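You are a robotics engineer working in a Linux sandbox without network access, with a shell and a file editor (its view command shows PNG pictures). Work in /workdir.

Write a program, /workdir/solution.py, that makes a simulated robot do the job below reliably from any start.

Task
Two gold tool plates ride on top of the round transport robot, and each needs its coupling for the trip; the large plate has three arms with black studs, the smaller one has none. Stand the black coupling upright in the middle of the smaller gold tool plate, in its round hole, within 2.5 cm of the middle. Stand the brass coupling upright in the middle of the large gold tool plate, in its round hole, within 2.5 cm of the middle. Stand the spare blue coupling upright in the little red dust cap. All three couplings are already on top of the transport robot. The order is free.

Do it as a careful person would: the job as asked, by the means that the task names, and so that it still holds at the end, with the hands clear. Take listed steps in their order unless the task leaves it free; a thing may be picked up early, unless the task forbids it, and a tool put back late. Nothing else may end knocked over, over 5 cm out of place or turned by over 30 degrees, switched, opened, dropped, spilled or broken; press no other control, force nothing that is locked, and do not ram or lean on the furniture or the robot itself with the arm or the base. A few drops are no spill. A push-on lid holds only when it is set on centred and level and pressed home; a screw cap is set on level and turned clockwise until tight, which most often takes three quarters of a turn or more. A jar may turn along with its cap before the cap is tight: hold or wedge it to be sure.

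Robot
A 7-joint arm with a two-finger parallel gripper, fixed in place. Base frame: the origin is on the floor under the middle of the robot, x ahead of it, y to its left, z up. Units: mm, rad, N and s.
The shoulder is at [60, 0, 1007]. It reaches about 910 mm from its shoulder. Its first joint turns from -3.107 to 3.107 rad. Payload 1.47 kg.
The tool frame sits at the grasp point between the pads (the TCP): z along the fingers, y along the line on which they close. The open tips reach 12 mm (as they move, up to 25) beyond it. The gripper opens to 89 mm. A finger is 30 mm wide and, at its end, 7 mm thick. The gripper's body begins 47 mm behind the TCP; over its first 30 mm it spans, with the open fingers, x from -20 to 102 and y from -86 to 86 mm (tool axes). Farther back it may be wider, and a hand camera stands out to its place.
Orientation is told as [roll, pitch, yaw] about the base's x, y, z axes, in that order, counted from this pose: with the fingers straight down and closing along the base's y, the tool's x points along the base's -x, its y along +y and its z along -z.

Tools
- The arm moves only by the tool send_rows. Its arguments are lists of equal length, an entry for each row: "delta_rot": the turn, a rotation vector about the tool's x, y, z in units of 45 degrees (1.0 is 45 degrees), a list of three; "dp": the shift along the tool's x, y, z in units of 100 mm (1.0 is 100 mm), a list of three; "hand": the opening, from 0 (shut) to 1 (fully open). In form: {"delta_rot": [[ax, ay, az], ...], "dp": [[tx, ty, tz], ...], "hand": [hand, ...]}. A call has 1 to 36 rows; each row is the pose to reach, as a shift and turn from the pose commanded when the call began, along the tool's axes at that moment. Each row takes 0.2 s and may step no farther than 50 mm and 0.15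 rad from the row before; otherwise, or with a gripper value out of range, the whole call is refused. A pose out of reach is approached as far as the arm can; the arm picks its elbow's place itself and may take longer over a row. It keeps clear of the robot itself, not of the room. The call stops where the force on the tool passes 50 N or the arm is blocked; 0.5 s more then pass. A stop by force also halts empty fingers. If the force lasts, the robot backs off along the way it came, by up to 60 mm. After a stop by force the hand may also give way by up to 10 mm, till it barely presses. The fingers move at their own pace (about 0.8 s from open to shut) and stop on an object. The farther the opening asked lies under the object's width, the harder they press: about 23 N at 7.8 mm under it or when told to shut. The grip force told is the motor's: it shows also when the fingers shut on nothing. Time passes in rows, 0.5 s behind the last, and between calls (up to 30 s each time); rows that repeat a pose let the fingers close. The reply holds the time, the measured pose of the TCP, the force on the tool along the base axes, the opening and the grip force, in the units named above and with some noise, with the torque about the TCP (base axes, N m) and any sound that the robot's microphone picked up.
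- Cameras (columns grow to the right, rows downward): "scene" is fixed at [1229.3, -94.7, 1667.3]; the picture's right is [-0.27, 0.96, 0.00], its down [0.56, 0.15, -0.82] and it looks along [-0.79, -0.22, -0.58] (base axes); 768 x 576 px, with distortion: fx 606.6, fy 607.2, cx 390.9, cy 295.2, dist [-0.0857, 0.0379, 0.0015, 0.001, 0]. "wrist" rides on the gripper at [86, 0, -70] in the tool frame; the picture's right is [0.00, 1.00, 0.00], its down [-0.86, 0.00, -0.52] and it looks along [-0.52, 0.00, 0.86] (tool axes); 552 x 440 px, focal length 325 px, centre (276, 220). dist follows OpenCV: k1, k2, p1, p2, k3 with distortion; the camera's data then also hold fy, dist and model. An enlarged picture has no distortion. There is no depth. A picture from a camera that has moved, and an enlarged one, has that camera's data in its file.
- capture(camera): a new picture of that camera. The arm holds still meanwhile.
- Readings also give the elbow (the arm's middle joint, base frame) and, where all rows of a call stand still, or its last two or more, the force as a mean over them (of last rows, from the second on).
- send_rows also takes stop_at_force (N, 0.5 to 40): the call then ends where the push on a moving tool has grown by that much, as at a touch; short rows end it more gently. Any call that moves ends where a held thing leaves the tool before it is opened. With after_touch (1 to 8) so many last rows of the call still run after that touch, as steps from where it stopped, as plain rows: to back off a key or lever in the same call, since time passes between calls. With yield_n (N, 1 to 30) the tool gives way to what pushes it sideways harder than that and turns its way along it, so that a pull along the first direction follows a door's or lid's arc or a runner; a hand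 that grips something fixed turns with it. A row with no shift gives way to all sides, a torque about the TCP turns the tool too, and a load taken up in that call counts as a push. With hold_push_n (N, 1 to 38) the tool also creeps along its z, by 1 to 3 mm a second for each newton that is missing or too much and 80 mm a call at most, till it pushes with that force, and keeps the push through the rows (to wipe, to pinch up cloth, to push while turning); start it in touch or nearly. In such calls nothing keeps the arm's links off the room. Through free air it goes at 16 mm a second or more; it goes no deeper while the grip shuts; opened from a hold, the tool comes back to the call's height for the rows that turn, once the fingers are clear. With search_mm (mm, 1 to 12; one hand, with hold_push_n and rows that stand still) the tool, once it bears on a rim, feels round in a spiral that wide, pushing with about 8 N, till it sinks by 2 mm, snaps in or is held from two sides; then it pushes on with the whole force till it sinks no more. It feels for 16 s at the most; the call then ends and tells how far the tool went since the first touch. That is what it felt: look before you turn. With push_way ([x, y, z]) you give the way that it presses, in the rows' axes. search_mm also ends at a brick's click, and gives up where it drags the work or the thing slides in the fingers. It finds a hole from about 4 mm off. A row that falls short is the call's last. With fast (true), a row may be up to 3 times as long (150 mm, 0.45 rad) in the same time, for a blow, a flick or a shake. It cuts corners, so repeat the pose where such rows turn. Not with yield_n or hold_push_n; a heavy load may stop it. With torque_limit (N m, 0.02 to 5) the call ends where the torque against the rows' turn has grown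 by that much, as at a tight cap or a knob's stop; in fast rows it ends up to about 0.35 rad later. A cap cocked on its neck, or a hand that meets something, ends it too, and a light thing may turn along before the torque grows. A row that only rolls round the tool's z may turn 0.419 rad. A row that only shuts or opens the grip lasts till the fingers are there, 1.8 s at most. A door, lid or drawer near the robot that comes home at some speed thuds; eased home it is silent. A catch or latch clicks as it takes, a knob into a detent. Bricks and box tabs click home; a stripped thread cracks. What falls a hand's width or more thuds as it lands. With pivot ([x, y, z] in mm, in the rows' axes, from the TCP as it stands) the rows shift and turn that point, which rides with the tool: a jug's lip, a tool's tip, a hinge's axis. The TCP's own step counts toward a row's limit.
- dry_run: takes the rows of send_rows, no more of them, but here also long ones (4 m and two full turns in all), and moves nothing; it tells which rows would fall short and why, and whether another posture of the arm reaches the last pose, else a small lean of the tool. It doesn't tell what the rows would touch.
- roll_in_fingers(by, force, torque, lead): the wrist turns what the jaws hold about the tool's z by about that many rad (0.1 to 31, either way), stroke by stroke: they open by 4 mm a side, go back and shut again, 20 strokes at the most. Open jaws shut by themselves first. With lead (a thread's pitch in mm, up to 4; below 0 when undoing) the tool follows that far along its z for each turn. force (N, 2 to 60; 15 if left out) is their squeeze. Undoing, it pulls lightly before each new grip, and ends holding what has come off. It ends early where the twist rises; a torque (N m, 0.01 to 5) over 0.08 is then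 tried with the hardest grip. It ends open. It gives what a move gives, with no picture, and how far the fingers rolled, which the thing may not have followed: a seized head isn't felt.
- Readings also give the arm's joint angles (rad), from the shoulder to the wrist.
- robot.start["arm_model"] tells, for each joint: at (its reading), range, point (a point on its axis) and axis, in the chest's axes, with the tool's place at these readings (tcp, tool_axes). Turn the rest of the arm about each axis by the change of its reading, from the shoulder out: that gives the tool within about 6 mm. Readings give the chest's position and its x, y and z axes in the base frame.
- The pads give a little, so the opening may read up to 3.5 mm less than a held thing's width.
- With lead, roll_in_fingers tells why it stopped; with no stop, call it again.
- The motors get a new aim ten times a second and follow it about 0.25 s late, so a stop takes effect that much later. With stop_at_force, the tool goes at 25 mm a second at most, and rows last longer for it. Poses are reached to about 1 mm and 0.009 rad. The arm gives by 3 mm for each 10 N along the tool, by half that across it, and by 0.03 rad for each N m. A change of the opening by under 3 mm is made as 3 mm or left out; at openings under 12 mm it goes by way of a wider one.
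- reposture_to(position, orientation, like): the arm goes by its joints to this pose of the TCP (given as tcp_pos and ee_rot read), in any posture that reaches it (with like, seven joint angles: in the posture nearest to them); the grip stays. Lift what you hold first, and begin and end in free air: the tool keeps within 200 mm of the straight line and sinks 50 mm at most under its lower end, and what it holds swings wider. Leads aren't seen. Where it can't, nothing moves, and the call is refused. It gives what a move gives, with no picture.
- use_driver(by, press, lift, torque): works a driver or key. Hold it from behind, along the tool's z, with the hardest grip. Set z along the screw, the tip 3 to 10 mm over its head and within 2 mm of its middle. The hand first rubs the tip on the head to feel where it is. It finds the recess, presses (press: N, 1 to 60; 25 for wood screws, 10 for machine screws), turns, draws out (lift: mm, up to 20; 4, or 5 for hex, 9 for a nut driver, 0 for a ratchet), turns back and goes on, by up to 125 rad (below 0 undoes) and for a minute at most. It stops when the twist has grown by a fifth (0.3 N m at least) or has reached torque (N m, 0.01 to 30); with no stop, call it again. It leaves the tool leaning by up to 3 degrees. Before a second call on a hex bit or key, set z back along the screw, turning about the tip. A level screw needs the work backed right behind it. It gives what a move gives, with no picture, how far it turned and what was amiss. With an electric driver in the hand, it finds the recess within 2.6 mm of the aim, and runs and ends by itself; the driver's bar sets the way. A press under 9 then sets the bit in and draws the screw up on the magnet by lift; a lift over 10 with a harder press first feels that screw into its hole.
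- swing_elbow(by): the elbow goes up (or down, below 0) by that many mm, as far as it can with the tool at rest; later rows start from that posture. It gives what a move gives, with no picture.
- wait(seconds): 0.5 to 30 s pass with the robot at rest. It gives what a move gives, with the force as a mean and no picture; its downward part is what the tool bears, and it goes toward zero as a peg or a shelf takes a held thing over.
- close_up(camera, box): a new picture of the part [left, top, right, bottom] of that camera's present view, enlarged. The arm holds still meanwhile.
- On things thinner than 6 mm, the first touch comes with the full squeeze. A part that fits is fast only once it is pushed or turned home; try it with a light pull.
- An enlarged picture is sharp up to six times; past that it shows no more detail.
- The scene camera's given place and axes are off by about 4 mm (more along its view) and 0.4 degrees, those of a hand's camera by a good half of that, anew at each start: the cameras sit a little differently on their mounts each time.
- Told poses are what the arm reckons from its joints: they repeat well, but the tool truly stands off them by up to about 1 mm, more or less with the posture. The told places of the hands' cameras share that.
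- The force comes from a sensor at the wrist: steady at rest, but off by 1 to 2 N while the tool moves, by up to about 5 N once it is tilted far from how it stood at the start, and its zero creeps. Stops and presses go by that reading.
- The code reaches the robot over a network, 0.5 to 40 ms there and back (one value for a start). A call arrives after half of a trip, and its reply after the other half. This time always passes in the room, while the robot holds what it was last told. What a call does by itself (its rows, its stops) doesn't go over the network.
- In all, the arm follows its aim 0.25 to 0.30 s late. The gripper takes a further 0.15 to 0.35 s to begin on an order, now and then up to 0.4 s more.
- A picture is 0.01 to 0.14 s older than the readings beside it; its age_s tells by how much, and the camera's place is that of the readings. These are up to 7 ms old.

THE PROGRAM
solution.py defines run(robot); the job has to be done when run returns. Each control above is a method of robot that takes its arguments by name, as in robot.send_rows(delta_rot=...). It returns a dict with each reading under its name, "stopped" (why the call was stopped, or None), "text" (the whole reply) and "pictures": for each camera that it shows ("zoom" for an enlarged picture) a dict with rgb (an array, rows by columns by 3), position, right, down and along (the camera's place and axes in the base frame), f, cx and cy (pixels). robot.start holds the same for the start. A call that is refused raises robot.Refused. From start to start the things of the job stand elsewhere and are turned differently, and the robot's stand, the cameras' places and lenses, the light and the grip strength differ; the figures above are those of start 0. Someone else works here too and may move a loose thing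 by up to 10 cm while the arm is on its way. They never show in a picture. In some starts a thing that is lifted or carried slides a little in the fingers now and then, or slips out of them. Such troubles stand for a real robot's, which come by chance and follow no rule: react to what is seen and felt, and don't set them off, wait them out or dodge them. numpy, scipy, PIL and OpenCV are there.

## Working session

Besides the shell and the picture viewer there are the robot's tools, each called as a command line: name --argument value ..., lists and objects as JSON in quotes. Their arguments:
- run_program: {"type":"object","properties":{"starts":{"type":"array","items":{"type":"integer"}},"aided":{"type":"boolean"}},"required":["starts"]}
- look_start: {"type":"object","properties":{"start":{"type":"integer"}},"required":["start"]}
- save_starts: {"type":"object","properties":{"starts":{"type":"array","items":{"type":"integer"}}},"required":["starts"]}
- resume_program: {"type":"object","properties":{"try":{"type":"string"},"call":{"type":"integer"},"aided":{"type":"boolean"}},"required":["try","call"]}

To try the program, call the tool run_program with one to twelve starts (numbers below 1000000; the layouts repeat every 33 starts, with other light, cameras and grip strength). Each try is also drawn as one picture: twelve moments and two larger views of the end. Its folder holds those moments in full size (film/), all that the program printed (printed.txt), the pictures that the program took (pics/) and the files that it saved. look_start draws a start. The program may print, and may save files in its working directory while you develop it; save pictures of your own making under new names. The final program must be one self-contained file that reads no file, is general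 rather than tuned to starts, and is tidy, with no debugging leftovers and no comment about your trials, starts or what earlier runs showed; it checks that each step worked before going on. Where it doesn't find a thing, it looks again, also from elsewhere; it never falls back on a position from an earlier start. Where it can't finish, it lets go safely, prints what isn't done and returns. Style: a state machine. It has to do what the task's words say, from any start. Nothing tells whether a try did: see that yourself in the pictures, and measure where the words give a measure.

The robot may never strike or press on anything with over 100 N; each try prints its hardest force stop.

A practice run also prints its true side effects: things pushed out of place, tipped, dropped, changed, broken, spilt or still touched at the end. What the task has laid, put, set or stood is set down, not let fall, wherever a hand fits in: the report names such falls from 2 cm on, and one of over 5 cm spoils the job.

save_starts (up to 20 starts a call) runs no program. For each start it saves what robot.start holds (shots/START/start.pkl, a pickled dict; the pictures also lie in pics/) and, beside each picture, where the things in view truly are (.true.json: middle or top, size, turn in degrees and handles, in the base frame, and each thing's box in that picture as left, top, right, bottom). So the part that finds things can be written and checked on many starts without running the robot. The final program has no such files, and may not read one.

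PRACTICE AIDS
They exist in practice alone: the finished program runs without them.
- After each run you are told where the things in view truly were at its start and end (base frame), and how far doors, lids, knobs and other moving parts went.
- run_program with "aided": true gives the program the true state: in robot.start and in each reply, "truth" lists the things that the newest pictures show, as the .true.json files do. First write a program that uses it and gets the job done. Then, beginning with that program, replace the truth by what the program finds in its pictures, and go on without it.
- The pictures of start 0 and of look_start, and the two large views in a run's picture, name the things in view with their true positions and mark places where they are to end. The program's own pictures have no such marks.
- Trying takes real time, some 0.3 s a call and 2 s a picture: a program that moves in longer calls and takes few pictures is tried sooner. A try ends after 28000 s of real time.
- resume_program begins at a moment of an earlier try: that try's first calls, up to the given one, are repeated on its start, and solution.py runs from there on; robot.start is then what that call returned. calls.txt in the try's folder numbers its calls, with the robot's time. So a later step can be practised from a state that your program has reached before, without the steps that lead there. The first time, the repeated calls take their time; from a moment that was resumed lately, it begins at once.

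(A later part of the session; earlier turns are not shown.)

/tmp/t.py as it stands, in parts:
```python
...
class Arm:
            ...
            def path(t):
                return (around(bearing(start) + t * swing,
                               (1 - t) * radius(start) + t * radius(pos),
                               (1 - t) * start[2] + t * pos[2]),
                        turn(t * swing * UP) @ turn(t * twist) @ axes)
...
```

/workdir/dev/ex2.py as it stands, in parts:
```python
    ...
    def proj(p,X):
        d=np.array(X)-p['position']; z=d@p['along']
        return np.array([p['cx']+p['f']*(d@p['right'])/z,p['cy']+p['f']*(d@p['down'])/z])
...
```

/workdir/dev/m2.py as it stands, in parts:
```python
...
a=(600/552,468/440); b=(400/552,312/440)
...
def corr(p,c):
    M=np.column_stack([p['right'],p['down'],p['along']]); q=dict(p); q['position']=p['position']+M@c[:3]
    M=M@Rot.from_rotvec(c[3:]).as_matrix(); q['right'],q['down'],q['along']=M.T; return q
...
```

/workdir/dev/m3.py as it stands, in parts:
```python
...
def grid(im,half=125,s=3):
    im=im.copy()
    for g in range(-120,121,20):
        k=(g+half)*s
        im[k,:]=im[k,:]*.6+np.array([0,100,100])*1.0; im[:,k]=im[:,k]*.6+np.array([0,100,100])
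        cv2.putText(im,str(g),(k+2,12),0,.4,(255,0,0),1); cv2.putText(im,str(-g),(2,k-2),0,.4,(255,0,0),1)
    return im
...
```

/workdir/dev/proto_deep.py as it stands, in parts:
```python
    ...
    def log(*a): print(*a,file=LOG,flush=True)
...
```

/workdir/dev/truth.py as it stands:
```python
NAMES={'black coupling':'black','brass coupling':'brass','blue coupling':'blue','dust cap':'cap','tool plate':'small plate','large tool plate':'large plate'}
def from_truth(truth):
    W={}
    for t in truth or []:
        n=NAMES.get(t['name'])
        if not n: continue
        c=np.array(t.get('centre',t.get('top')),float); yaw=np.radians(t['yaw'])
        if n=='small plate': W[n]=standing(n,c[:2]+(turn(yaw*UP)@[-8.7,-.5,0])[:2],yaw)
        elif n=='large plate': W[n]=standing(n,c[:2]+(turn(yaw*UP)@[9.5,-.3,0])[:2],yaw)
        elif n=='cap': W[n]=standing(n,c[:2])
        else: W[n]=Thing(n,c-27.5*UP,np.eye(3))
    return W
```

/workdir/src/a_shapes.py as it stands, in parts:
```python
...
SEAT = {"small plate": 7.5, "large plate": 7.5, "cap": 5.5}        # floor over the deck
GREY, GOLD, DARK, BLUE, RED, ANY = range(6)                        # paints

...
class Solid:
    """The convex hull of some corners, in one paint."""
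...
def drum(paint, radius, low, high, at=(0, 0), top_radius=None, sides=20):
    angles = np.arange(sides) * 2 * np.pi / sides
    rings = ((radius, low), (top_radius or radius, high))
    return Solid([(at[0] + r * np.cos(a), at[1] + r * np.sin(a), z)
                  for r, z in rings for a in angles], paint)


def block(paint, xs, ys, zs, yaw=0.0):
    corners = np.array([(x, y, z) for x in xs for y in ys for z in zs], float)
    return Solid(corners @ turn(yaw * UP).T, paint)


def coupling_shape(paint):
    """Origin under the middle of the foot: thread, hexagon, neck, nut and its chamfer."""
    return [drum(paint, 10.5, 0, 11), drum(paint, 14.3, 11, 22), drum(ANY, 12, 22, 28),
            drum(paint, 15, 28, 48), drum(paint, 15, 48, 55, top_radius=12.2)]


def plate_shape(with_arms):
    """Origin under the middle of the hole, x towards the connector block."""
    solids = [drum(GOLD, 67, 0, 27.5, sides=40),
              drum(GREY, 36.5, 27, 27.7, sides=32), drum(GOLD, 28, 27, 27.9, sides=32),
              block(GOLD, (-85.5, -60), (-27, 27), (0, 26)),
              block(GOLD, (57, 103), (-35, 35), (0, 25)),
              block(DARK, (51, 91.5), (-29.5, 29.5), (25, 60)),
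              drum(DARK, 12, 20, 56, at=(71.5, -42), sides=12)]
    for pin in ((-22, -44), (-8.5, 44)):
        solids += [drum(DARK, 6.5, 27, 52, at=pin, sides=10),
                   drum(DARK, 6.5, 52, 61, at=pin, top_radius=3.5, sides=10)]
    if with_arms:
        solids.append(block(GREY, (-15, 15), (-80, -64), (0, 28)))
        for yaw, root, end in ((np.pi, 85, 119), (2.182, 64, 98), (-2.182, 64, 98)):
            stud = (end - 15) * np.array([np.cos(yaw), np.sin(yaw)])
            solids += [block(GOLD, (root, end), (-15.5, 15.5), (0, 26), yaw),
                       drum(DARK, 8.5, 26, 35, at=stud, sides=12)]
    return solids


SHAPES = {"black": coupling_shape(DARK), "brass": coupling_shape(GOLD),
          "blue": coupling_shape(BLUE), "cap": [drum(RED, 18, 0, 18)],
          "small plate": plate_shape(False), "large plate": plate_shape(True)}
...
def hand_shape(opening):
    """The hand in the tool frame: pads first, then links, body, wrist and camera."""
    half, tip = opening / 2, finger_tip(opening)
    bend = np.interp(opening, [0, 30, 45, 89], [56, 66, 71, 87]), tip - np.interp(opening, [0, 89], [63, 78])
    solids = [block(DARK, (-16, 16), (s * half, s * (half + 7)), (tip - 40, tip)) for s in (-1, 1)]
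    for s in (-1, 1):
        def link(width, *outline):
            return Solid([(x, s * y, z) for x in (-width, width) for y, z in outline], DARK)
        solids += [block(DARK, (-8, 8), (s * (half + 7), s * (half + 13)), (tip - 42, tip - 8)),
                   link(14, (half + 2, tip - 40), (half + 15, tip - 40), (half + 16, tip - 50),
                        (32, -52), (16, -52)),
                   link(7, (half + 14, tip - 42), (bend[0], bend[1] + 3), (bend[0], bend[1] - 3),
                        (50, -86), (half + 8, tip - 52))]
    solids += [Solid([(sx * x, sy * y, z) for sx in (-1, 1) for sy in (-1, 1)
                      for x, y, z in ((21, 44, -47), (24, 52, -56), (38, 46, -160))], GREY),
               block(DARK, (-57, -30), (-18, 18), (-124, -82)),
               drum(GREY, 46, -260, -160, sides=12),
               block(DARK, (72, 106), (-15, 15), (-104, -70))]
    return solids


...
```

```bash
cd /workdir; cat > dev/ov.py <<'E'
import sys; sys.path.insert(0,'dev')
exec(open('src/a_shapes.py').read()); exec(open('dev/truth.py').read())
import pickle
from m2 import cal,corr,proj,o as o1
o2=pickle.load(open('runs/005_start0/ex2.pkl','rb'))
def draw(pic,solids,pos,rot,s=2):
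    im=cv2.resize((255*(pic['rgb']/255.)**.7).astype(np.uint8),None,fx=s,fy=s,interpolation=cv2.INTER_CUBIC)
    for so in solids:
        u=(proj(pic,pos+so.corners@rot.T)+.5)*s-.5
        cv2.polylines(im,[(cv2.convexHull(u.astype(np.float32))*16).astype(np.int32)],True,(0,255,0),1,cv2.LINE_AA,4)
    return im
def toolpose(p):
    M=np.column_stack([p['right'],p['down'],p['along']]); C=np.array([[0,-.856,-.517],[1,0,0],[0,-.517,.856]])
    R=M@C.T; return p['position']-R@[85.4,0,-70.4],R
A=[]
for x in (o2[13],o2[19]):
    A.append(draw(corr(x['pic'],cal),hand_shape(round(x['opening'],1))[:8],*toolpose(x['pic']))[440:])
B=[draw(corr(o1[i]['pic'],cal),SHAPES['brass'],np.array(c),np.eye(3))[60:760,368:736] for i,c in ((30,(348,-497,1040.)),(34,(412,-346,1040.)))]
B.append(draw(corr(o1[42]['pic'],cal),SHAPES['cap'],np.array((606,-199.3,1040.)),np.eye(3))[60:760,400:768])
cv2.imwrite('v/a.jpg',np.vstack(A+[np.hstack(B)])[...,::-1])
E
python3 dev/ov.py
```

```text
(no output)
```

View /workdir/v/a.jpg

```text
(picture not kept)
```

```bash
cd /workdir; ls . src dev runs; python3 - <<'E'
s=open('src/a_shapes.py').read()
s=s.replace('''GREY, GOLD, DARK, BLUE, RED, ANY = range(6)                        # paints''','''GREY, GOLD, BRASS, DARK, BLUE, RED, STEEL, ANY = range(8)          # paints''')
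a=s.index('def coupling_shape'); b=s.index('def plate_shape')
s=s[:a]+'''def coupling_shape(paint):
    """Origin under the middle of the foot: thread, hexagon, neck, nut with its band, chamfer."""
    return [drum(paint, 10.5, 0, 11), drum(paint, 14.2, 11, 23), drum(STEEL, 12.3, 23, 30),
            drum(paint, 14.7, 30, 37), drum(DARK, 14.7, 37, 40), drum(paint, 15, 40, 50),
            drum(paint, 15, 50, 55, top_radius=12.3)]


'''+s[b:]
s=s.replace('"brass": coupling_shape(GOLD)','"brass": coupling_shape(BRASS)')
s=s.replace('''    solids = [block(DARK, (-16, 16), (s * half, s * (half + 7)), (tip - 40, tip)) for s in (-1, 1)]
''','''    pad = ((13, tip), (16, tip - 3), (16, tip - 40))
    solids = [Solid([(sx * x, s * y, z) for sx in (-1, 1) for x, z in pad for y in (half, half + 7)], DARK)
              for s in (-1, 1)]
''')
s=s.replace("(tip - 42, tip - 8))","(tip - 42, tip - 10))")
open('src/a_shapes.py','w').write(s)
E
cat > dev/stats.py <<'E'
import sys; sys.path.insert(0,'dev')
exec(open('src/a_shapes.py').read()); exec(open('dev/truth.py').read())
import pickle,glob
def proj(p,X):
    d=X-p['position']; z=d@p['along']
    x,y=(d@p['right'])/z,(d@p['down'])/z
    if p.get('dist') is not None:
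        k=p['dist']; r=x*x+y*y; g=1+k[0]*r+k[1]*r*r; x,y=x*g+2*k[2]*x*y+k[3]*(r+2*x*x),y*g+k[2]*(r+2*y*y)+2*k[3]*x*y
    return np.stack([p['cx']+p['f']*x,p['cy']+p['f']*y],-1)
def toolpose(p):
    M=np.column_stack([p['right'],p['down'],p['along']]); C=np.array([[0,-.856,-.517],[1,0,0],[0,-.517,.856]])
    R=M@C.T; return p['position']-R@[85.4,0,-70.4],R
D={k:[] for k in range(8)}
for f in sorted(glob.glob('runs/007_*/data.pkl')):
    o=pickle.load(open(f,'rb'))
    for x in o:
        if x['cam']!='wrist' or x['tag'] not in('over','hover'): continue
        if any(t.get('tilt',0)>5 for t in x['truth']): continue
        p=x['pic']; W=from_truth(x['truth']); lab=np.full(p['rgb'].shape[:2],9,np.uint8)
        mid=np.mean([w.pos for w in W.values()],0)
        for w in sorted(W.values(),key=lambda w:-np.linalg.norm(w.pos-p['position'])):
            for so in sorted(SHAPES[w.name],key=lambda s:s.corners[:,2].max()):
                X=w.pos+so.corners@w.rot.T
                if ((X-p['position'])@p['along']).min()<20: continue
                cv2.fillConvexPoly(lab,cv2.convexHull(proj(p,X).astype(np.float32)).round().astype(np.int32),so.paint if so.paint!=GREY else STEEL)
        tp,tR=toolpose(p); hm=np.zeros_like(lab)
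        for so in hand_shape(round(x['opening']))[:8]: cv2.fillConvexPoly(hm,cv2.convexHull(proj(p,tp+so.corners@tR.T).astype(np.float32)).round().astype(np.int32),1)
        lab[cv2.dilate(hm,np.ones((35,35)))>0]=10
        rgb=cv2.GaussianBlur(p['rgb'].astype(np.float32),(0,0),.8)
        m=(lab==9); m[:150]=0; m[:,:120]=0; m[:,-120:]=0
        ref=np.median(rgb[m],0); L=np.log(rgb/ref+.04)-np.log(1.04)
        F=np.dstack([L.mean(2),L[...,0]-L[...,1],L[...,1]-L[...,2]])
        for k in range(7):
            mm=cv2.erode(((lab==k) if k else m).astype(np.uint8),np.ones((9,9) if k!=STEEL else (3,3)))>0
            if mm.sum(): v=F[mm]; D[k].append(v[np.random.choice(len(v),min(len(v),500),replace=False)])
import matplotlib; matplotlib.use('Agg'); import matplotlib.pyplot as plt
fig,ax=plt.subplots(1,3,figsize=(16,5.5))
for k,c in ((0,'c'),(1,'y'),(2,'m'),(3,'k'),(4,'b'),(5,'r')):
    v=np.vstack(D[k]); v=v[np.random.choice(len(v),2500)]
    print(k,np.percentile(v,[5,25,50,75,95],axis=0).T.round(2).tolist())
    ax[0].plot(v[:,2],v[:,1],c+'.',ms=1); ax[1].plot(v[:,0],v[:,2],c+'.',ms=1)
    if k in(1,2): ax[2].plot(v[:,2],v[:,1],c+'.',ms=2)
for a in ax: a.grid()
ax[2].set_ylim(-.1,.5); ax[2].set_xlim(0,1.5); plt.tight_layout(); plt.savefig('v/a.png',dpi=90)
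E
python3 dev/stats.py
```

```text
.:
dev
pics
runs
shots
solution.py
src
start0
summ.py
v

dev:
base.py
ex1.py
ex2.py
k.py
m1.py
m2.py
m3.py
m4.py
m5.py
ov.py
plan_test.py
plan_test2.py
proto.py
proto_deep.py
slides.py
truth.py

runs:
003_start0
004_start0
005_start0
006_start1
006_start13
006_start21
006_start29
006_start5
006_start7
007_start1
007_start12
007_start13
007_start16
007_start19
007_start2
007_start26
007_start29
007_start31
007_start5
007_start8
007_start9
008_start1
008_start16
008_start2
008_start31
008_start8
008_start9

src:
a_shapes.py
c_arm.pyTraceback (most recent call last):
  File "/workdir/dev/stats.py", line 36, in <module>
    import matplotlib; matplotlib.use('Agg'); import matplotlib.pyplot as plt
    ^^^^^^^^^^^^^^^^^
ModuleNotFoundError: No module named 'matplotlib'
```

```bash
cd /workdir && ls -la . src dev runs && cat src/a_shapes.py
```

```text
.:
total 60
drwxr-xr-x  9 agent agent  4096 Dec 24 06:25 .
drwxr-xr-x 22 root  root   4096 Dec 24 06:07 ..
drwxr-xr-x  2 agent agent  4096 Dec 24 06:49 dev
drwxr-xr-x  2 agent agent  4096 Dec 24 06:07 pics
drwxr-xr-x 29 agent agent  4096 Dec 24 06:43 runs
drwxr-xr-x 35 agent agent  4096 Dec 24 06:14 shots
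-rw-r--r--  1 agent agent 20031 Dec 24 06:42 solution.py
drwxr-xr-x  2 agent agent  4096 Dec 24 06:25 src
drwxr-xr-x  3 agent agent  4096 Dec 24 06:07 start0
-rw-r--r--  1 agent agent   910 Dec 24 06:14 summ.py
drwxr-xr-x  2 agent agent  4096 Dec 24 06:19 v

dev:
total 80
drwxr-xr-x 2 agent agent 4096 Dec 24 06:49 .
drwxr-xr-x 9 agent agent 4096 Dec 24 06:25 ..
-rw-r--r-- 1 agent agent 2871 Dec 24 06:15 base.py
-rw-r--r-- 1 agent agent 2074 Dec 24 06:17 ex1.py
-rw-r--r-- 1 agent agent 2457 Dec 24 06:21 ex2.py
-rw-r--r-- 1 agent agent  763 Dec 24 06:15 k.py
-rw-r--r-- 1 agent agent 1212 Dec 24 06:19 m1.py
-rw-r--r-- 1 agent agent 2813 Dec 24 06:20 m2.py
-rw-r--r-- 1 agent agent  669 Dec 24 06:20 m3.py
-rw-r--r-- 1 agent agent 1211 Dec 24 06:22 m4.py
-rw-r--r-- 1 agent agent 1256 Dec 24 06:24 m5.py
-rw-r--r-- 1 agent agent 1190 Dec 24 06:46 ov.py
-rw-r--r-- 1 agent agent  602 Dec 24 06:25 plan_test.py
-rw-r--r-- 1 agent agent  794 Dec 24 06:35 plan_test2.py
-rw-r--r-- 1 agent agent 3970 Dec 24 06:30 proto.py
-rw-r--r-- 1 agent agent 4111 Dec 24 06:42 proto_deep.py
-rw-r--r-- 1 agent agent  562 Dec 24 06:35 slides.py
-rw-r--r-- 1 agent agent 2772 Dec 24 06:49 stats.py
-rw-r--r-- 1 agent agent  639 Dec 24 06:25 truth.py

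runs:
total 116
drwxr-xr-x 29 agent agent 4096 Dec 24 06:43 .
drwxr-xr-x  9 agent agent 4096 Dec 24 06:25 ..
drwxr-xr-x  4 agent agent 4096 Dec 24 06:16 003_start0
drwxr-xr-x  4 agent agent 4096 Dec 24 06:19 004_start0
drwxr-xr-x  4 agent agent 4096 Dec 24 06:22 005_start0
drwxr-xr-x  4 agent agent 4096 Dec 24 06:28 006_start1
drwxr-xr-x  4 agent agent 4096 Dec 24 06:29 006_start13
drwxr-xr-x  4 agent agent 4096 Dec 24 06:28 006_start21
drwxr-xr-x  4 agent agent 4096 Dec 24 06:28 006_start29
drwxr-xr-x  4 agent agent 4096 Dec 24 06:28 006_start5
drwxr-xr-x  4 agent agent 4096 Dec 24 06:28 006_start7
drwxr-xr-x  4 agent agent 4096 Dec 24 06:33 007_start1
drwxr-xr-x  4 agent agent 4096 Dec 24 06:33 007_start12
drwxr-xr-x  4 agent agent 4096 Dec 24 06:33 007_start13
drwxr-xr-x  4 agent agent 4096 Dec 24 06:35 007_start16
drwxr-xr-x  4 agent agent 4096 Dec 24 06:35 007_start19
drwxr-xr-x  4 agent agent 4096 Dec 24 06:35 007_start2
drwxr-xr-x  4 agent agent 4096 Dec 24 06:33 007_start26
drwxr-xr-x  4 agent agent 4096 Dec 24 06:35 007_start29
drwxr-xr-x  4 agent agent 4096 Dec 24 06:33 007_start31
drwxr-xr-x  4 agent agent 4096 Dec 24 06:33 007_start5
drwxr-xr-x  4 agent agent 4096 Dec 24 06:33 007_start8
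drwxr-xr-x  4 agent agent 4096 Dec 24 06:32 007_start9
drwxr-xr-x  4 agent agent 4096 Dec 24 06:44 008_start1
drwxr-xr-x  4 agent agent 4096 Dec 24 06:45 008_start16
drwxr-xr-x  4 agent agent 4096 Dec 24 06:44 008_start2
drwxr-xr-x  4 agent agent 4096 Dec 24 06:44 008_start31
drwxr-xr-x  4 agent agent 4096 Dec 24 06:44 008_start8
drwxr-xr-x  4 agent agent 4096 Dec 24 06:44 008_start9

src:
total 28
drwxr-xr-x 2 agent agent 4096 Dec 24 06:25 .
drwxr-xr-x 9 agent agent 4096 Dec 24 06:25 ..
-rw-r--r-- 1 agent agent 6603 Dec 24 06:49 a_shapes.py
-rw-r--r-- 1 agent agent 8849 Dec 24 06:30 c_arm.py
"""Stand three couplings in two tool plates and a dust cap on the transport robot."""
from dataclasses import dataclass, replace
from functools import lru_cache

import cv2
import numpy as np
from scipy import ndimage, optimize
from scipy.spatial import ConvexHull
from scipy.spatial.transform import Rotation

# Lengths are in mm and angles in rad.
UP = np.array([0.0, 0.0, 1.0])
DECK = 1040.0                    # height of the transport robot's top
DECK_RADIUS = 370.0
JOBS = {"black": "small plate", "brass": "large plate", "blue": "cap"}
SEAT = {"small plate": 7.5, "large plate": 7.5, "cap": 5.5}        # floor over the deck
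GREY, GOLD, BRASS, DARK, BLUE, RED, STEEL, ANY = range(8)          # paints


def unit(v):
    return v / np.linalg.norm(v)


def wrap(angle):
    return (angle + np.pi) % (2 * np.pi) - np.pi


def turn(rotvec):
    return cv2.Rodrigues(np.asarray(rotvec, float))[0]


# ---------------------------------------------------------------- shapes

class Solid:
    """The convex hull of some corners, in one paint."""

    def __init__(self, corners, paint):
        self.corners = np.asarray(corners, float)
        self.paint = paint
        self.hull = ConvexHull(self.corners)
        self.planes = np.unique(self.hull.equations.round(5), axis=0)

    def distance(self, points):
        """A lower bound of each point's distance, negative inside."""
        return (points @ self.planes[:, :3].T + self.planes[:, 3]).max(axis=1)

    def skin(self, spacing):
        """Points spread over the surface."""
        points = []
        for a, b, c in self.corners[self.hull.simplices]:
            n = int(max(np.linalg.norm([a - b, b - c, c - a], axis=1)) / spacing) + 1
            i, j = np.triu_indices(n + 1)
            points.append(a + np.outer(i / n, b - a) + np.outer((n - j) / n, c - a))
        points = np.vstack(points)
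        return points[np.unique((points / (0.6 * spacing)).round(), axis=0, return_index=True)[1]]


def drum(paint, radius, low, high, at=(0, 0), top_radius=None, sides=20):
    angles = np.arange(sides) * 2 * np.pi / sides
    rings = ((radius, low), (top_radius or radius, high))
    return Solid([(at[0] + r * np.cos(a), at[1] + r * np.sin(a), z)
                  for r, z in rings for a in angles], paint)


def block(paint, xs, ys, zs, yaw=0.0):
    corners = np.array([(x, y, z) for x in xs for y in ys for z in zs], float)
    return Solid(corners @ turn(yaw * UP).T, paint)


def coupling_shape(paint):
    """Origin under the middle of the foot: thread, hexagon, neck, nut with its band, chamfer."""
    return [drum(paint, 10.5, 0, 11), drum(paint, 14.2, 11, 23), drum(STEEL, 12.3, 23, 30),
            drum(paint, 14.7, 30, 37), drum(DARK, 14.7, 37, 40), drum(paint, 15, 40, 50),
            drum(paint, 15, 50, 55, top_radius=12.3)]


def plate_shape(with_arms):
    """Origin under the middle of the hole, x towards the connector block."""
    solids = [drum(GOLD, 67, 0, 27.5, sides=40),
              drum(GREY, 36.5, 27, 27.7, sides=32), drum(GOLD, 28, 27, 27.9, sides=32),
              block(GOLD, (-85.5, -60), (-27, 27), (0, 26)),
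              block(GOLD, (57, 103), (-35, 35), (0, 25)),
              block(DARK, (51, 91.5), (-29.5, 29.5), (25, 60)),
              drum(DARK, 12, 20, 56, at=(71.5, -42), sides=12)]
    for pin in ((-22, -44), (-8.5, 44)):
        solids += [drum(DARK, 6.5, 27, 52, at=pin, sides=10),
                   drum(DARK, 6.5, 52, 61, at=pin, top_radius=3.5, sides=10)]
    if with_arms:
        solids.append(block(GREY, (-15, 15), (-80, -64), (0, 28)))
        for yaw, root, end in ((np.pi, 85, 119), (2.182, 64, 98), (-2.182, 64, 98)):
            stud = (end - 15) * np.array([np.cos(yaw), np.sin(yaw)])
            solids += [block(GOLD, (root, end), (-15.5, 15.5), (0, 26), yaw),
                       drum(DARK, 8.5, 26, 35, at=stud, sides=12)]
    return solids


SHAPES = {"black": coupling_shape(DARK), "brass": coupling_shape(BRASS),
          "blue": coupling_shape(BLUE), "cap": [drum(RED, 18, 0, 18)],
          "small plate": plate_shape(False), "large plate": plate_shape(True)}


@dataclass(frozen=True)
class Thing:
    """A named shape at a pose."""
    name: str
    pos: np.ndarray
    rot: np.ndarray

    @property
    def axis(self):
        return self.rot[:, 2]

    @property
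    def lean(self):
        return np.arccos(np.clip(self.rot[2, 2], -1, 1))

    def point(self, height):
        return self.pos + height * self.axis

    def distance(self, points):
        local = (points - self.pos) @ self.rot
        local = local[np.linalg.norm(local[:, :2], axis=1) < 160]
        return min(s.distance(local).min() for s in SHAPES[self.name]) if len(local) else np.inf


def standing(name, xy, yaw=0.0, height=0.0):
    return Thing(name, np.array([xy[0], xy[1], DECK + height]), turn(yaw * UP))


def finger_tip(opening):
    """How far the tips reach beyond the TCP; the linkage draws them back as it opens."""
    return np.interp(opening, [0, 30, 45, 55, 70, 89], [24.5, 24.5, 23.5, 22, 18.5, 12])


@lru_cache(maxsize=None)
def hand_shape(opening):
    """The hand in the tool frame: pads first, then links, body, wrist and camera."""
    half, tip = opening / 2, finger_tip(opening)
    bend = np.interp(opening, [0, 30, 45, 89], [56, 66, 71, 87]), tip - np.interp(opening, [0, 89], [63, 78])
    pad = ((13, tip), (16, tip - 3), (16, tip - 40))
    solids = [Solid([(sx * x, s * y, z) for sx in (-1, 1) for x, z in pad for y in (half, half + 7)], DARK)
              for s in (-1, 1)]
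    for s in (-1, 1):
        def link(width, *outline):
            return Solid([(x, s * y, z) for x in (-width, width) for y, z in outline], DARK)
        solids += [block(DARK, (-8, 8), (s * (half + 7), s * (half + 13)), (tip - 42, tip - 10)),
                   link(14, (half + 2, tip - 40), (half + 15, tip - 40), (half + 16, tip - 50),
                        (32, -52), (16, -52)),
                   link(7, (half + 14, tip - 42), (bend[0], bend[1] + 3), (bend[0], bend[1] - 3),
                        (50, -86), (half + 8, tip - 52))]
    solids += [Solid([(sx * x, sy * y, z) for sx in (-1, 1) for sy in (-1, 1)
                      for x, y, z in ((21, 44, -47), (24, 52, -56), (38, 46, -160))], GREY),
               block(DARK, (-57, -30), (-18, 18), (-124, -82)),
               drum(GREY, 46, -260, -160, sides=12),
               block(DARK, (72, 106), (-15, 15), (-104, -70))]
    return solids


@lru_cache(maxsize=None)
def hand_skin(opening):
    return np.vstack([s.skin(5.0 if i < 8 else 8.0) for i, s in enumerate(hand_shape(opening))])
```

```bash
cd /workdir && cat src/c_arm.py && cat dev/truth.py && cat dev/proto.py
```

```text
# ---------------------------------------------------------------- arm

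SHOULDER = np.array([60.0, 0.0, 1007.0])
TOOL_DOWN = np.diag([-1.0, 1.0, -1.0])
UPPER_ARM, FOREARM = (297.7, 0.177), (351.2, -0.222)     # length, forward lean at zero
WRIST_BACK, WRIST_SIDE = 247.0, 76.0                     # sixth joint from the TCP
FULL_OPENING = 89.0


def tool_axes(heading, tilt):
    """Fingers leaning from straight down towards `heading`, closing level, camera on top."""
    return turn(heading * UP) @ turn([0, -tilt, 0]) @ np.diag([1.0, -1.0, -1.0])


def bearing(pos):
    return np.arctan2(pos[1] - SHOULDER[1], pos[0] - SHOULDER[0])


def radius(pos):
    return np.hypot(pos[0] - SHOULDER[0], pos[1] - SHOULDER[1])


def around(angle, distance, height):
    return np.array([SHOULDER[0] + distance * np.cos(angle),
                     SHOULDER[1] + distance * np.sin(angle), height])


def spare_reach(pos, rot):
    """How much farther the arm could stretch than this pose needs."""
    span = pos - WRIST_BACK * rot[:, 2] - SHOULDER
    along = span @ rot[:, 2]
    across = np.linalg.norm(span - along * rot[:, 2])
    return UPPER_ARM[0] + FOREARM[0] - np.hypot(along, across - WRIST_SIDE)


def plain_posture(pos, tilt):
    """Joint angles with the elbow up and the arm and the tool in one upright plane."""
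    rot = tool_axes(bearing(pos), tilt)
    wrist = pos - WRIST_BACK * rot[:, 2] - WRIST_SIDE * rot[:, 0]
    out, high = radius(wrist) * np.cos(bearing(wrist) - bearing(pos)), wrist[2] - SHOULDER[2]
    a, b = UPPER_ARM[0], FOREARM[0]
    bend = np.arccos(np.clip((out ** 2 + high ** 2 - a * a - b * b) / (2 * a * b), -1, 1))
    lift = np.arctan2(out, high) - np.arctan2(b * np.sin(bend), a + b * np.cos(bend)) - UPPER_ARM[1]
    elbow = bend + UPPER_ARM[1] - FOREARM[1]
    return np.array([bearing(pos), lift, 0, elbow, 0, np.pi - tilt - lift - elbow, 0])


class Arm:
    """Moves the tool and keeps track of its commanded pose."""

    def __init__(self, robot):
        self.robot = robot
        self.reading = robot.start
        self.pos, self.rot = self.measured()
        self.opening = FULL_OPENING

    def measured(self):
        rot = Rotation.from_euler("xyz", self.reading["ee_rot"]).as_matrix() @ TOOL_DOWN
        return np.array(self.reading["tcp_pos"], float), rot

    @property
    def gap(self):
        return self.reading["opening"]

    def is_at(self, pos, rot, within=2.0):
        here, axes = self.measured()
        twist = Rotation.from_matrix(rot.T @ axes).magnitude()
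        return np.linalg.norm(here - pos) < within and twist < 0.008 * within

    def follow(self, poses, **options):
        """Send the poses as rows; True if the last one was reached without a stop."""
        for first in range(0, len(poses), 36):
            rows = poses[first:first + 36]
            self.reading = self.robot.send_rows(
                dp=[(self.rot.T @ (p - self.pos) / 100).tolist() for p, _ in rows],
                delta_rot=[(Rotation.from_matrix(self.rot.T @ r).as_rotvec() / (np.pi / 4)).tolist()
                           for _, r in rows],
                hand=[self.opening / FULL_OPENING] * len(rows), **options)
            self.pos, self.rot = rows[-1]
            if self.reading["stopped"] or not self.is_at(self.pos, self.rot):
                self.pos, self.rot = self.measured()
                if self.reading["stopped"] or not self.is_at(*rows[-1], within=6.0):
                    return False
        return True

    def trace(self, path, step, **options):
        """Follow path(0..1) with a soft start and end, in rows of `step` at most."""
        probe = [path(t) for t in np.linspace(0, 1, 21)]
        need = max(max(np.linalg.norm(p - q) / step, Rotation.from_matrix(r.T @ s).magnitude() / 0.1)
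                   for (p, r), (q, s) in zip(probe, probe[1:]))
        count = int(np.ceil(20 * need))
        speeds = np.r_[0.4, np.ones(count - 1), 0.6] if count > 1 else np.ones(1)
        return self.follow([path(t) for t in np.cumsum(speeds) / speeds.sum()], **options)

    def shift(self, pos, rot=None, step=25.0, **options):
        """Go in a straight line."""
        start, axes = self.pos, self.rot
        twist = np.zeros(3) if rot is None else Rotation.from_matrix(rot @ axes.T).as_rotvec()
        return self.trace(lambda t: (start + t * (pos - start), turn(t * twist) @ axes), step, **options)

    def sweep(self, pos, rot, step=35.0):
        """Go in an arc about the shoulder, which keeps the arm in its upright plane."""
        for _ in range(2):
            start, axes = self.pos, self.rot
            swing = wrap(bearing(pos) - bearing(start))
            twist = Rotation.from_matrix(turn(-swing * UP) @ rot @ axes.T).as_rotvec()

            def path(t):
                return (around(bearing(start) + t * swing,
                               (1 - t) * radius(start) + t * radius(pos),
                               (1 - t) * start[2] + t * pos[2]),
                        turn(t * swing * UP) @ turn(t * twist) @ axes)
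            done = self.trace(path, step)
            if self.reading["stopped"] or (done and self.is_at(pos, rot)):
                break
        return done

    def grip(self, opening):
        self.opening = opening
        self.follow([(self.pos, self.rot)] * 2)

    def unwind(self):
        """Roll the last joint to the middle of its range, which puts the camera outward."""
        pos, rot, angle = self.pos, self.rot, -self.reading["joint angles"][6]
        count = int(abs(angle) / 0.25) + 1
        self.follow([(pos, rot @ turn(angle * (i + 1) / count * UP)) for i in range(count)])

    def straighten(self, tilt):
        """With the tool high up and pointing outward, bring the arm into its plain posture."""
        pos, rot = self.pos, tool_axes(bearing(self.pos), tilt)
        like = plain_posture(pos, tilt)
        if np.abs(like - self.reading["joint angles"]).max() < 0.25:
            return
        try:
            self.reading = self.robot.reposture_to(
                position=pos.tolist(), like=like.tolist(),
                orientation=Rotation.from_matrix(rot @ TOOL_DOWN).as_euler("xyz").tolist())
        except self.robot.Refused:
            return
        self.pos, self.rot = (pos, rot) if self.is_at(pos, rot) else self.measured()


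# ---------------------------------------------------------------- grasp planning

PICK_OPENING, FREE_OPENING = 46, 39
CARRY_HEIGHT = DECK + 80.0       # of the foot: over pins, blocks and seated couplings
ENOUGH_ROOM = 10.0


def nominal_hold(name, tilt):
    """A coupling in the tool frame, its nut across the pads with the tool leaning by `tilt`."""
    rot = tool_axes(0.0, tilt).T
    lowest_contact = np.array([-13.0 * min(1.0, tilt / 0.7), 0.0, 22.0])
    return Thing(name, lowest_contact - 33.0 * rot[:, 2], rot)


def hold_tilt(hold):
    """The tool's lean at which the held coupling is upright."""
    return np.arctan2(hold.axis[0], -hold.axis[2])


def tool_pose(hold, foot, heading):
    """The tool pose that has the held coupling upright with its foot at `foot`."""
    rot = tool_axes(heading, hold_tilt(hold))
    return foot - rot @ hold.pos, rot


def clearance(pos, rot, opening, obstacles):
    points = pos + hand_skin(opening) @ rot.T
    points = points[points[:, 2] < DECK + 85]
    return min([points[:, 2].min(initial=np.inf) - DECK + 4] + [o.distance(points) for o in obstacles])


def best_heading(hold, foot, opening, obstacles):
    """(merit, room, heading) of the roomiest way to come down on `foot`, or None out of reach."""
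    best = None
    for side in sorted(np.radians(np.arange(-80, 81, 5)), key=abs):
        if best and best[0] >= ENOUGH_ROOM - 4 * abs(side):
            break
        pos, rot = tool_pose(hold, foot, bearing(foot) + side)
        if spare_reach(pos + (CARRY_HEIGHT - foot[2]) * UP, rot) < 6:
            continue
        room = min(clearance(pos, rot, opening, obstacles), ENOUGH_ROOM)
        if best is None or room - 4 * abs(side) > best[0]:
            best = room - 4 * abs(side), room, bearing(foot) + side
    return best


def best_tilt(name, foot, goal, obstacles):
    """(merit, tilt) of the best grasp that serves both the pick and the place, or None."""
    best = None
    for tilt in np.radians(np.arange(25, 71, 5)):
        hold = nominal_hold(name, tilt)
        cost = 4 * tilt
        if best and best[0] >= ENOUGH_ROOM - cost:
            break
        if spare_reach(*tool_pose(hold, np.r_[goal[:2], CARRY_HEIGHT], bearing(goal))) < 15:
            cost += 4
        place = best_heading(hold, goal, FREE_OPENING, obstacles)
        pick = place and best_heading(hold, foot, PICK_OPENING, obstacles)
        if pick and (best is None or min(pick[0], place[0]) - cost > best[0]):
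            best = min(pick[0], place[0]) - cost, tilt
    return best


NAMES={'black coupling':'black','brass coupling':'brass','blue coupling':'blue','dust cap':'cap','tool plate':'small plate','large tool plate':'large plate'}
def from_truth(truth):
    W={}
    for t in truth or []:
        n=NAMES.get(t['name'])
        if not n: continue
        c=np.array(t.get('centre',t.get('top')),float); yaw=np.radians(t['yaw'])
        if n=='small plate': W[n]=standing(n,c[:2]+(turn(yaw*UP)@[-8.7,-.5,0])[:2],yaw)
        elif n=='large plate': W[n]=standing(n,c[:2]+(turn(yaw*UP)@[9.5,-.3,0])[:2],yaw)
        elif n=='cap': W[n]=standing(n,c[:2])
        else: W[n]=Thing(n,c-27.5*UP,np.eye(3))
    return W
import pickle
def run(robot):
    LOG=open('log.txt','w')
    def log(*a): print(*a,file=LOG,flush=True)
    arm=Arm(robot); W=from_truth(robot.start['truth']); out=[]; raw={}
    def look(tag,cam='wrist',name=None):
        r=robot.capture(camera=cam); pic=r['pictures'][cam]
        out.append(dict(tag=tag,cam=cam,pic=pic,truth=r['truth'],opening=arm.gap,pos=arm.pos,rot=arm.rot,name=name))
        N=from_truth(r['truth'])
        for t in r['truth']:
            if t['name'] in NAMES: raw[NAMES[t['name']]]=t
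        for k in N:
            if (k!=name or tag in('hover','near','at')) and k in W and np.linalg.norm((N[k].pos-W[k].pos)[:2])>3: log('  MOVED',tag,name,k,W[k].pos.round(),N[k].pos.round(),raw[k].get('tilt'))
        W.update(N)
        if name:
            t=raw[name]; log(f"  {tag} t={arm.reading['time_s']} in tool",(arm.rot.T@(np.array(t['centre'])-arm.pos)).round(1),t['centre'],'tilt',t['tilt'],'gap',arm.gap,arm.reading['finger_force'],'F',arm.reading['contact_force'],'q',np.round(arm.reading['joint angles'],1),'elb',arm.reading['elbow'][2],(arm.reading['stopped'] or '')[:50],[l for l in arm.reading['text'].split('\n')[10:] if 'chest' not in l and 'stopped' not in l and 'joints allow' not in l])
    mid=np.mean([w.pos for w in W.values()],axis=0); b=bearing(mid)
    def over():
        arm.opening=89; arm.sweep(around(b,430,1280),tool_axes(b,.75)); q=np.round(arm.reading['joint angles'],1); arm.straighten(.75); log('posture',q,np.round(arm.reading['joint angles'],1))
    arm.unwind(); over()
    look('over'); look('over','scene')
    def lost(n):
        if arm.gap>20: return False
        log('LOST',n,raw[n]['centre'],raw[n]['tilt']); arm.opening=46; arm.shift(np.r_[arm.pos[:2],max(arm.pos[2],1175)]); look('lost',name=n); over(); look('lost',name=n); look('lost','scene'); return True
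    def job(n,g):
        obs=[w for k,w in W.items() if k!=n]; goal=W[g].pos+SEAT[g]*UP
        m,t=best_tilt(n,W[n].pos,goal,obs); h=nominal_hold(n,t); foot=np.r_[W[n].pos[:2],DECK]
        a=best_heading(h,foot,PICK_OPENING,obs); p,R=tool_pose(h,foot,a[2])
        arm.opening=PICK_OPENING; ok=arm.sweep(p+80*UP,R); log(n,'tilt',np.degrees(t).round(),ok); look('hover',name=n)
        if not ok: log('SHORT'); over(); return False
        if np.linalg.norm((W[n].pos-foot)[:2])>3: return False
        arm.shift(p+40*UP); look('near',name=n)
        if np.linalg.norm((W[n].pos-foot)[:2])>3: arm.shift(p+80*UP); return False
        arm.shift(p,stop_at_force=4); look('at',name=n)
        if np.linalg.norm((W[n].pos-foot)[:2])>3: arm.shift(p+80*UP); return False
        arm.grip(0); look('shut',name=n)
        arm.shift(p+80*UP,step=20); look('lifted',name=n)
        if lost(n): return False
        for attempt in range(2):
            obs=[w for k,w in W.items() if k!=n]; goal=W[g].pos+SEAT[g]*UP
            a=best_heading(h,goal,FREE_OPENING,obs); p,R=tool_pose(h,goal,a[2]); up=(CARRY_HEIGHT-goal[2])*UP
            arm.sweep(p+up-60*np.array([np.cos(a[2]),np.sin(a[2]),0]),R,step=25); look('standoff',name=n)
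            if arm.gap<20 or np.linalg.norm((W[g].pos-goal)[:2])<3: break
        if lost(n): return False
        ok=arm.shift(p+up); look('above',name=n)
        if lost(n): return False
        if not ok: log('SHORT')
        if np.linalg.norm((W[g].pos-goal)[:2])>3: log('LATE GOAL MOVE'); goal=W[g].pos+SEAT[g]*UP; p,R=tool_pose(h,goal,a[2]); arm.shift(p+up)
        arm.shift(p+28*UP,stop_at_force=4); look('low',name=n)
        if lost(n): return False
        arm.shift(p-6*UP,step=3,stop_at_force=3); log('  touch',(arm.pos-p).round(1)); look('down',name=n)
        arm.grip(FREE_OPENING); arm.shift(p+up); look('left',name=n)
        log('  RESULT',n,(W[n].pos-goal).round(1),raw[n]['tilt'])
        return True
    for n,g in JOBS.items():
        for k in range(4):
            if raw[n]['tilt']>10 or job(n,g): break
    over(); look('end'); look('end','scene')
    pickle.dump(out,open('data.pkl','wb'))
```

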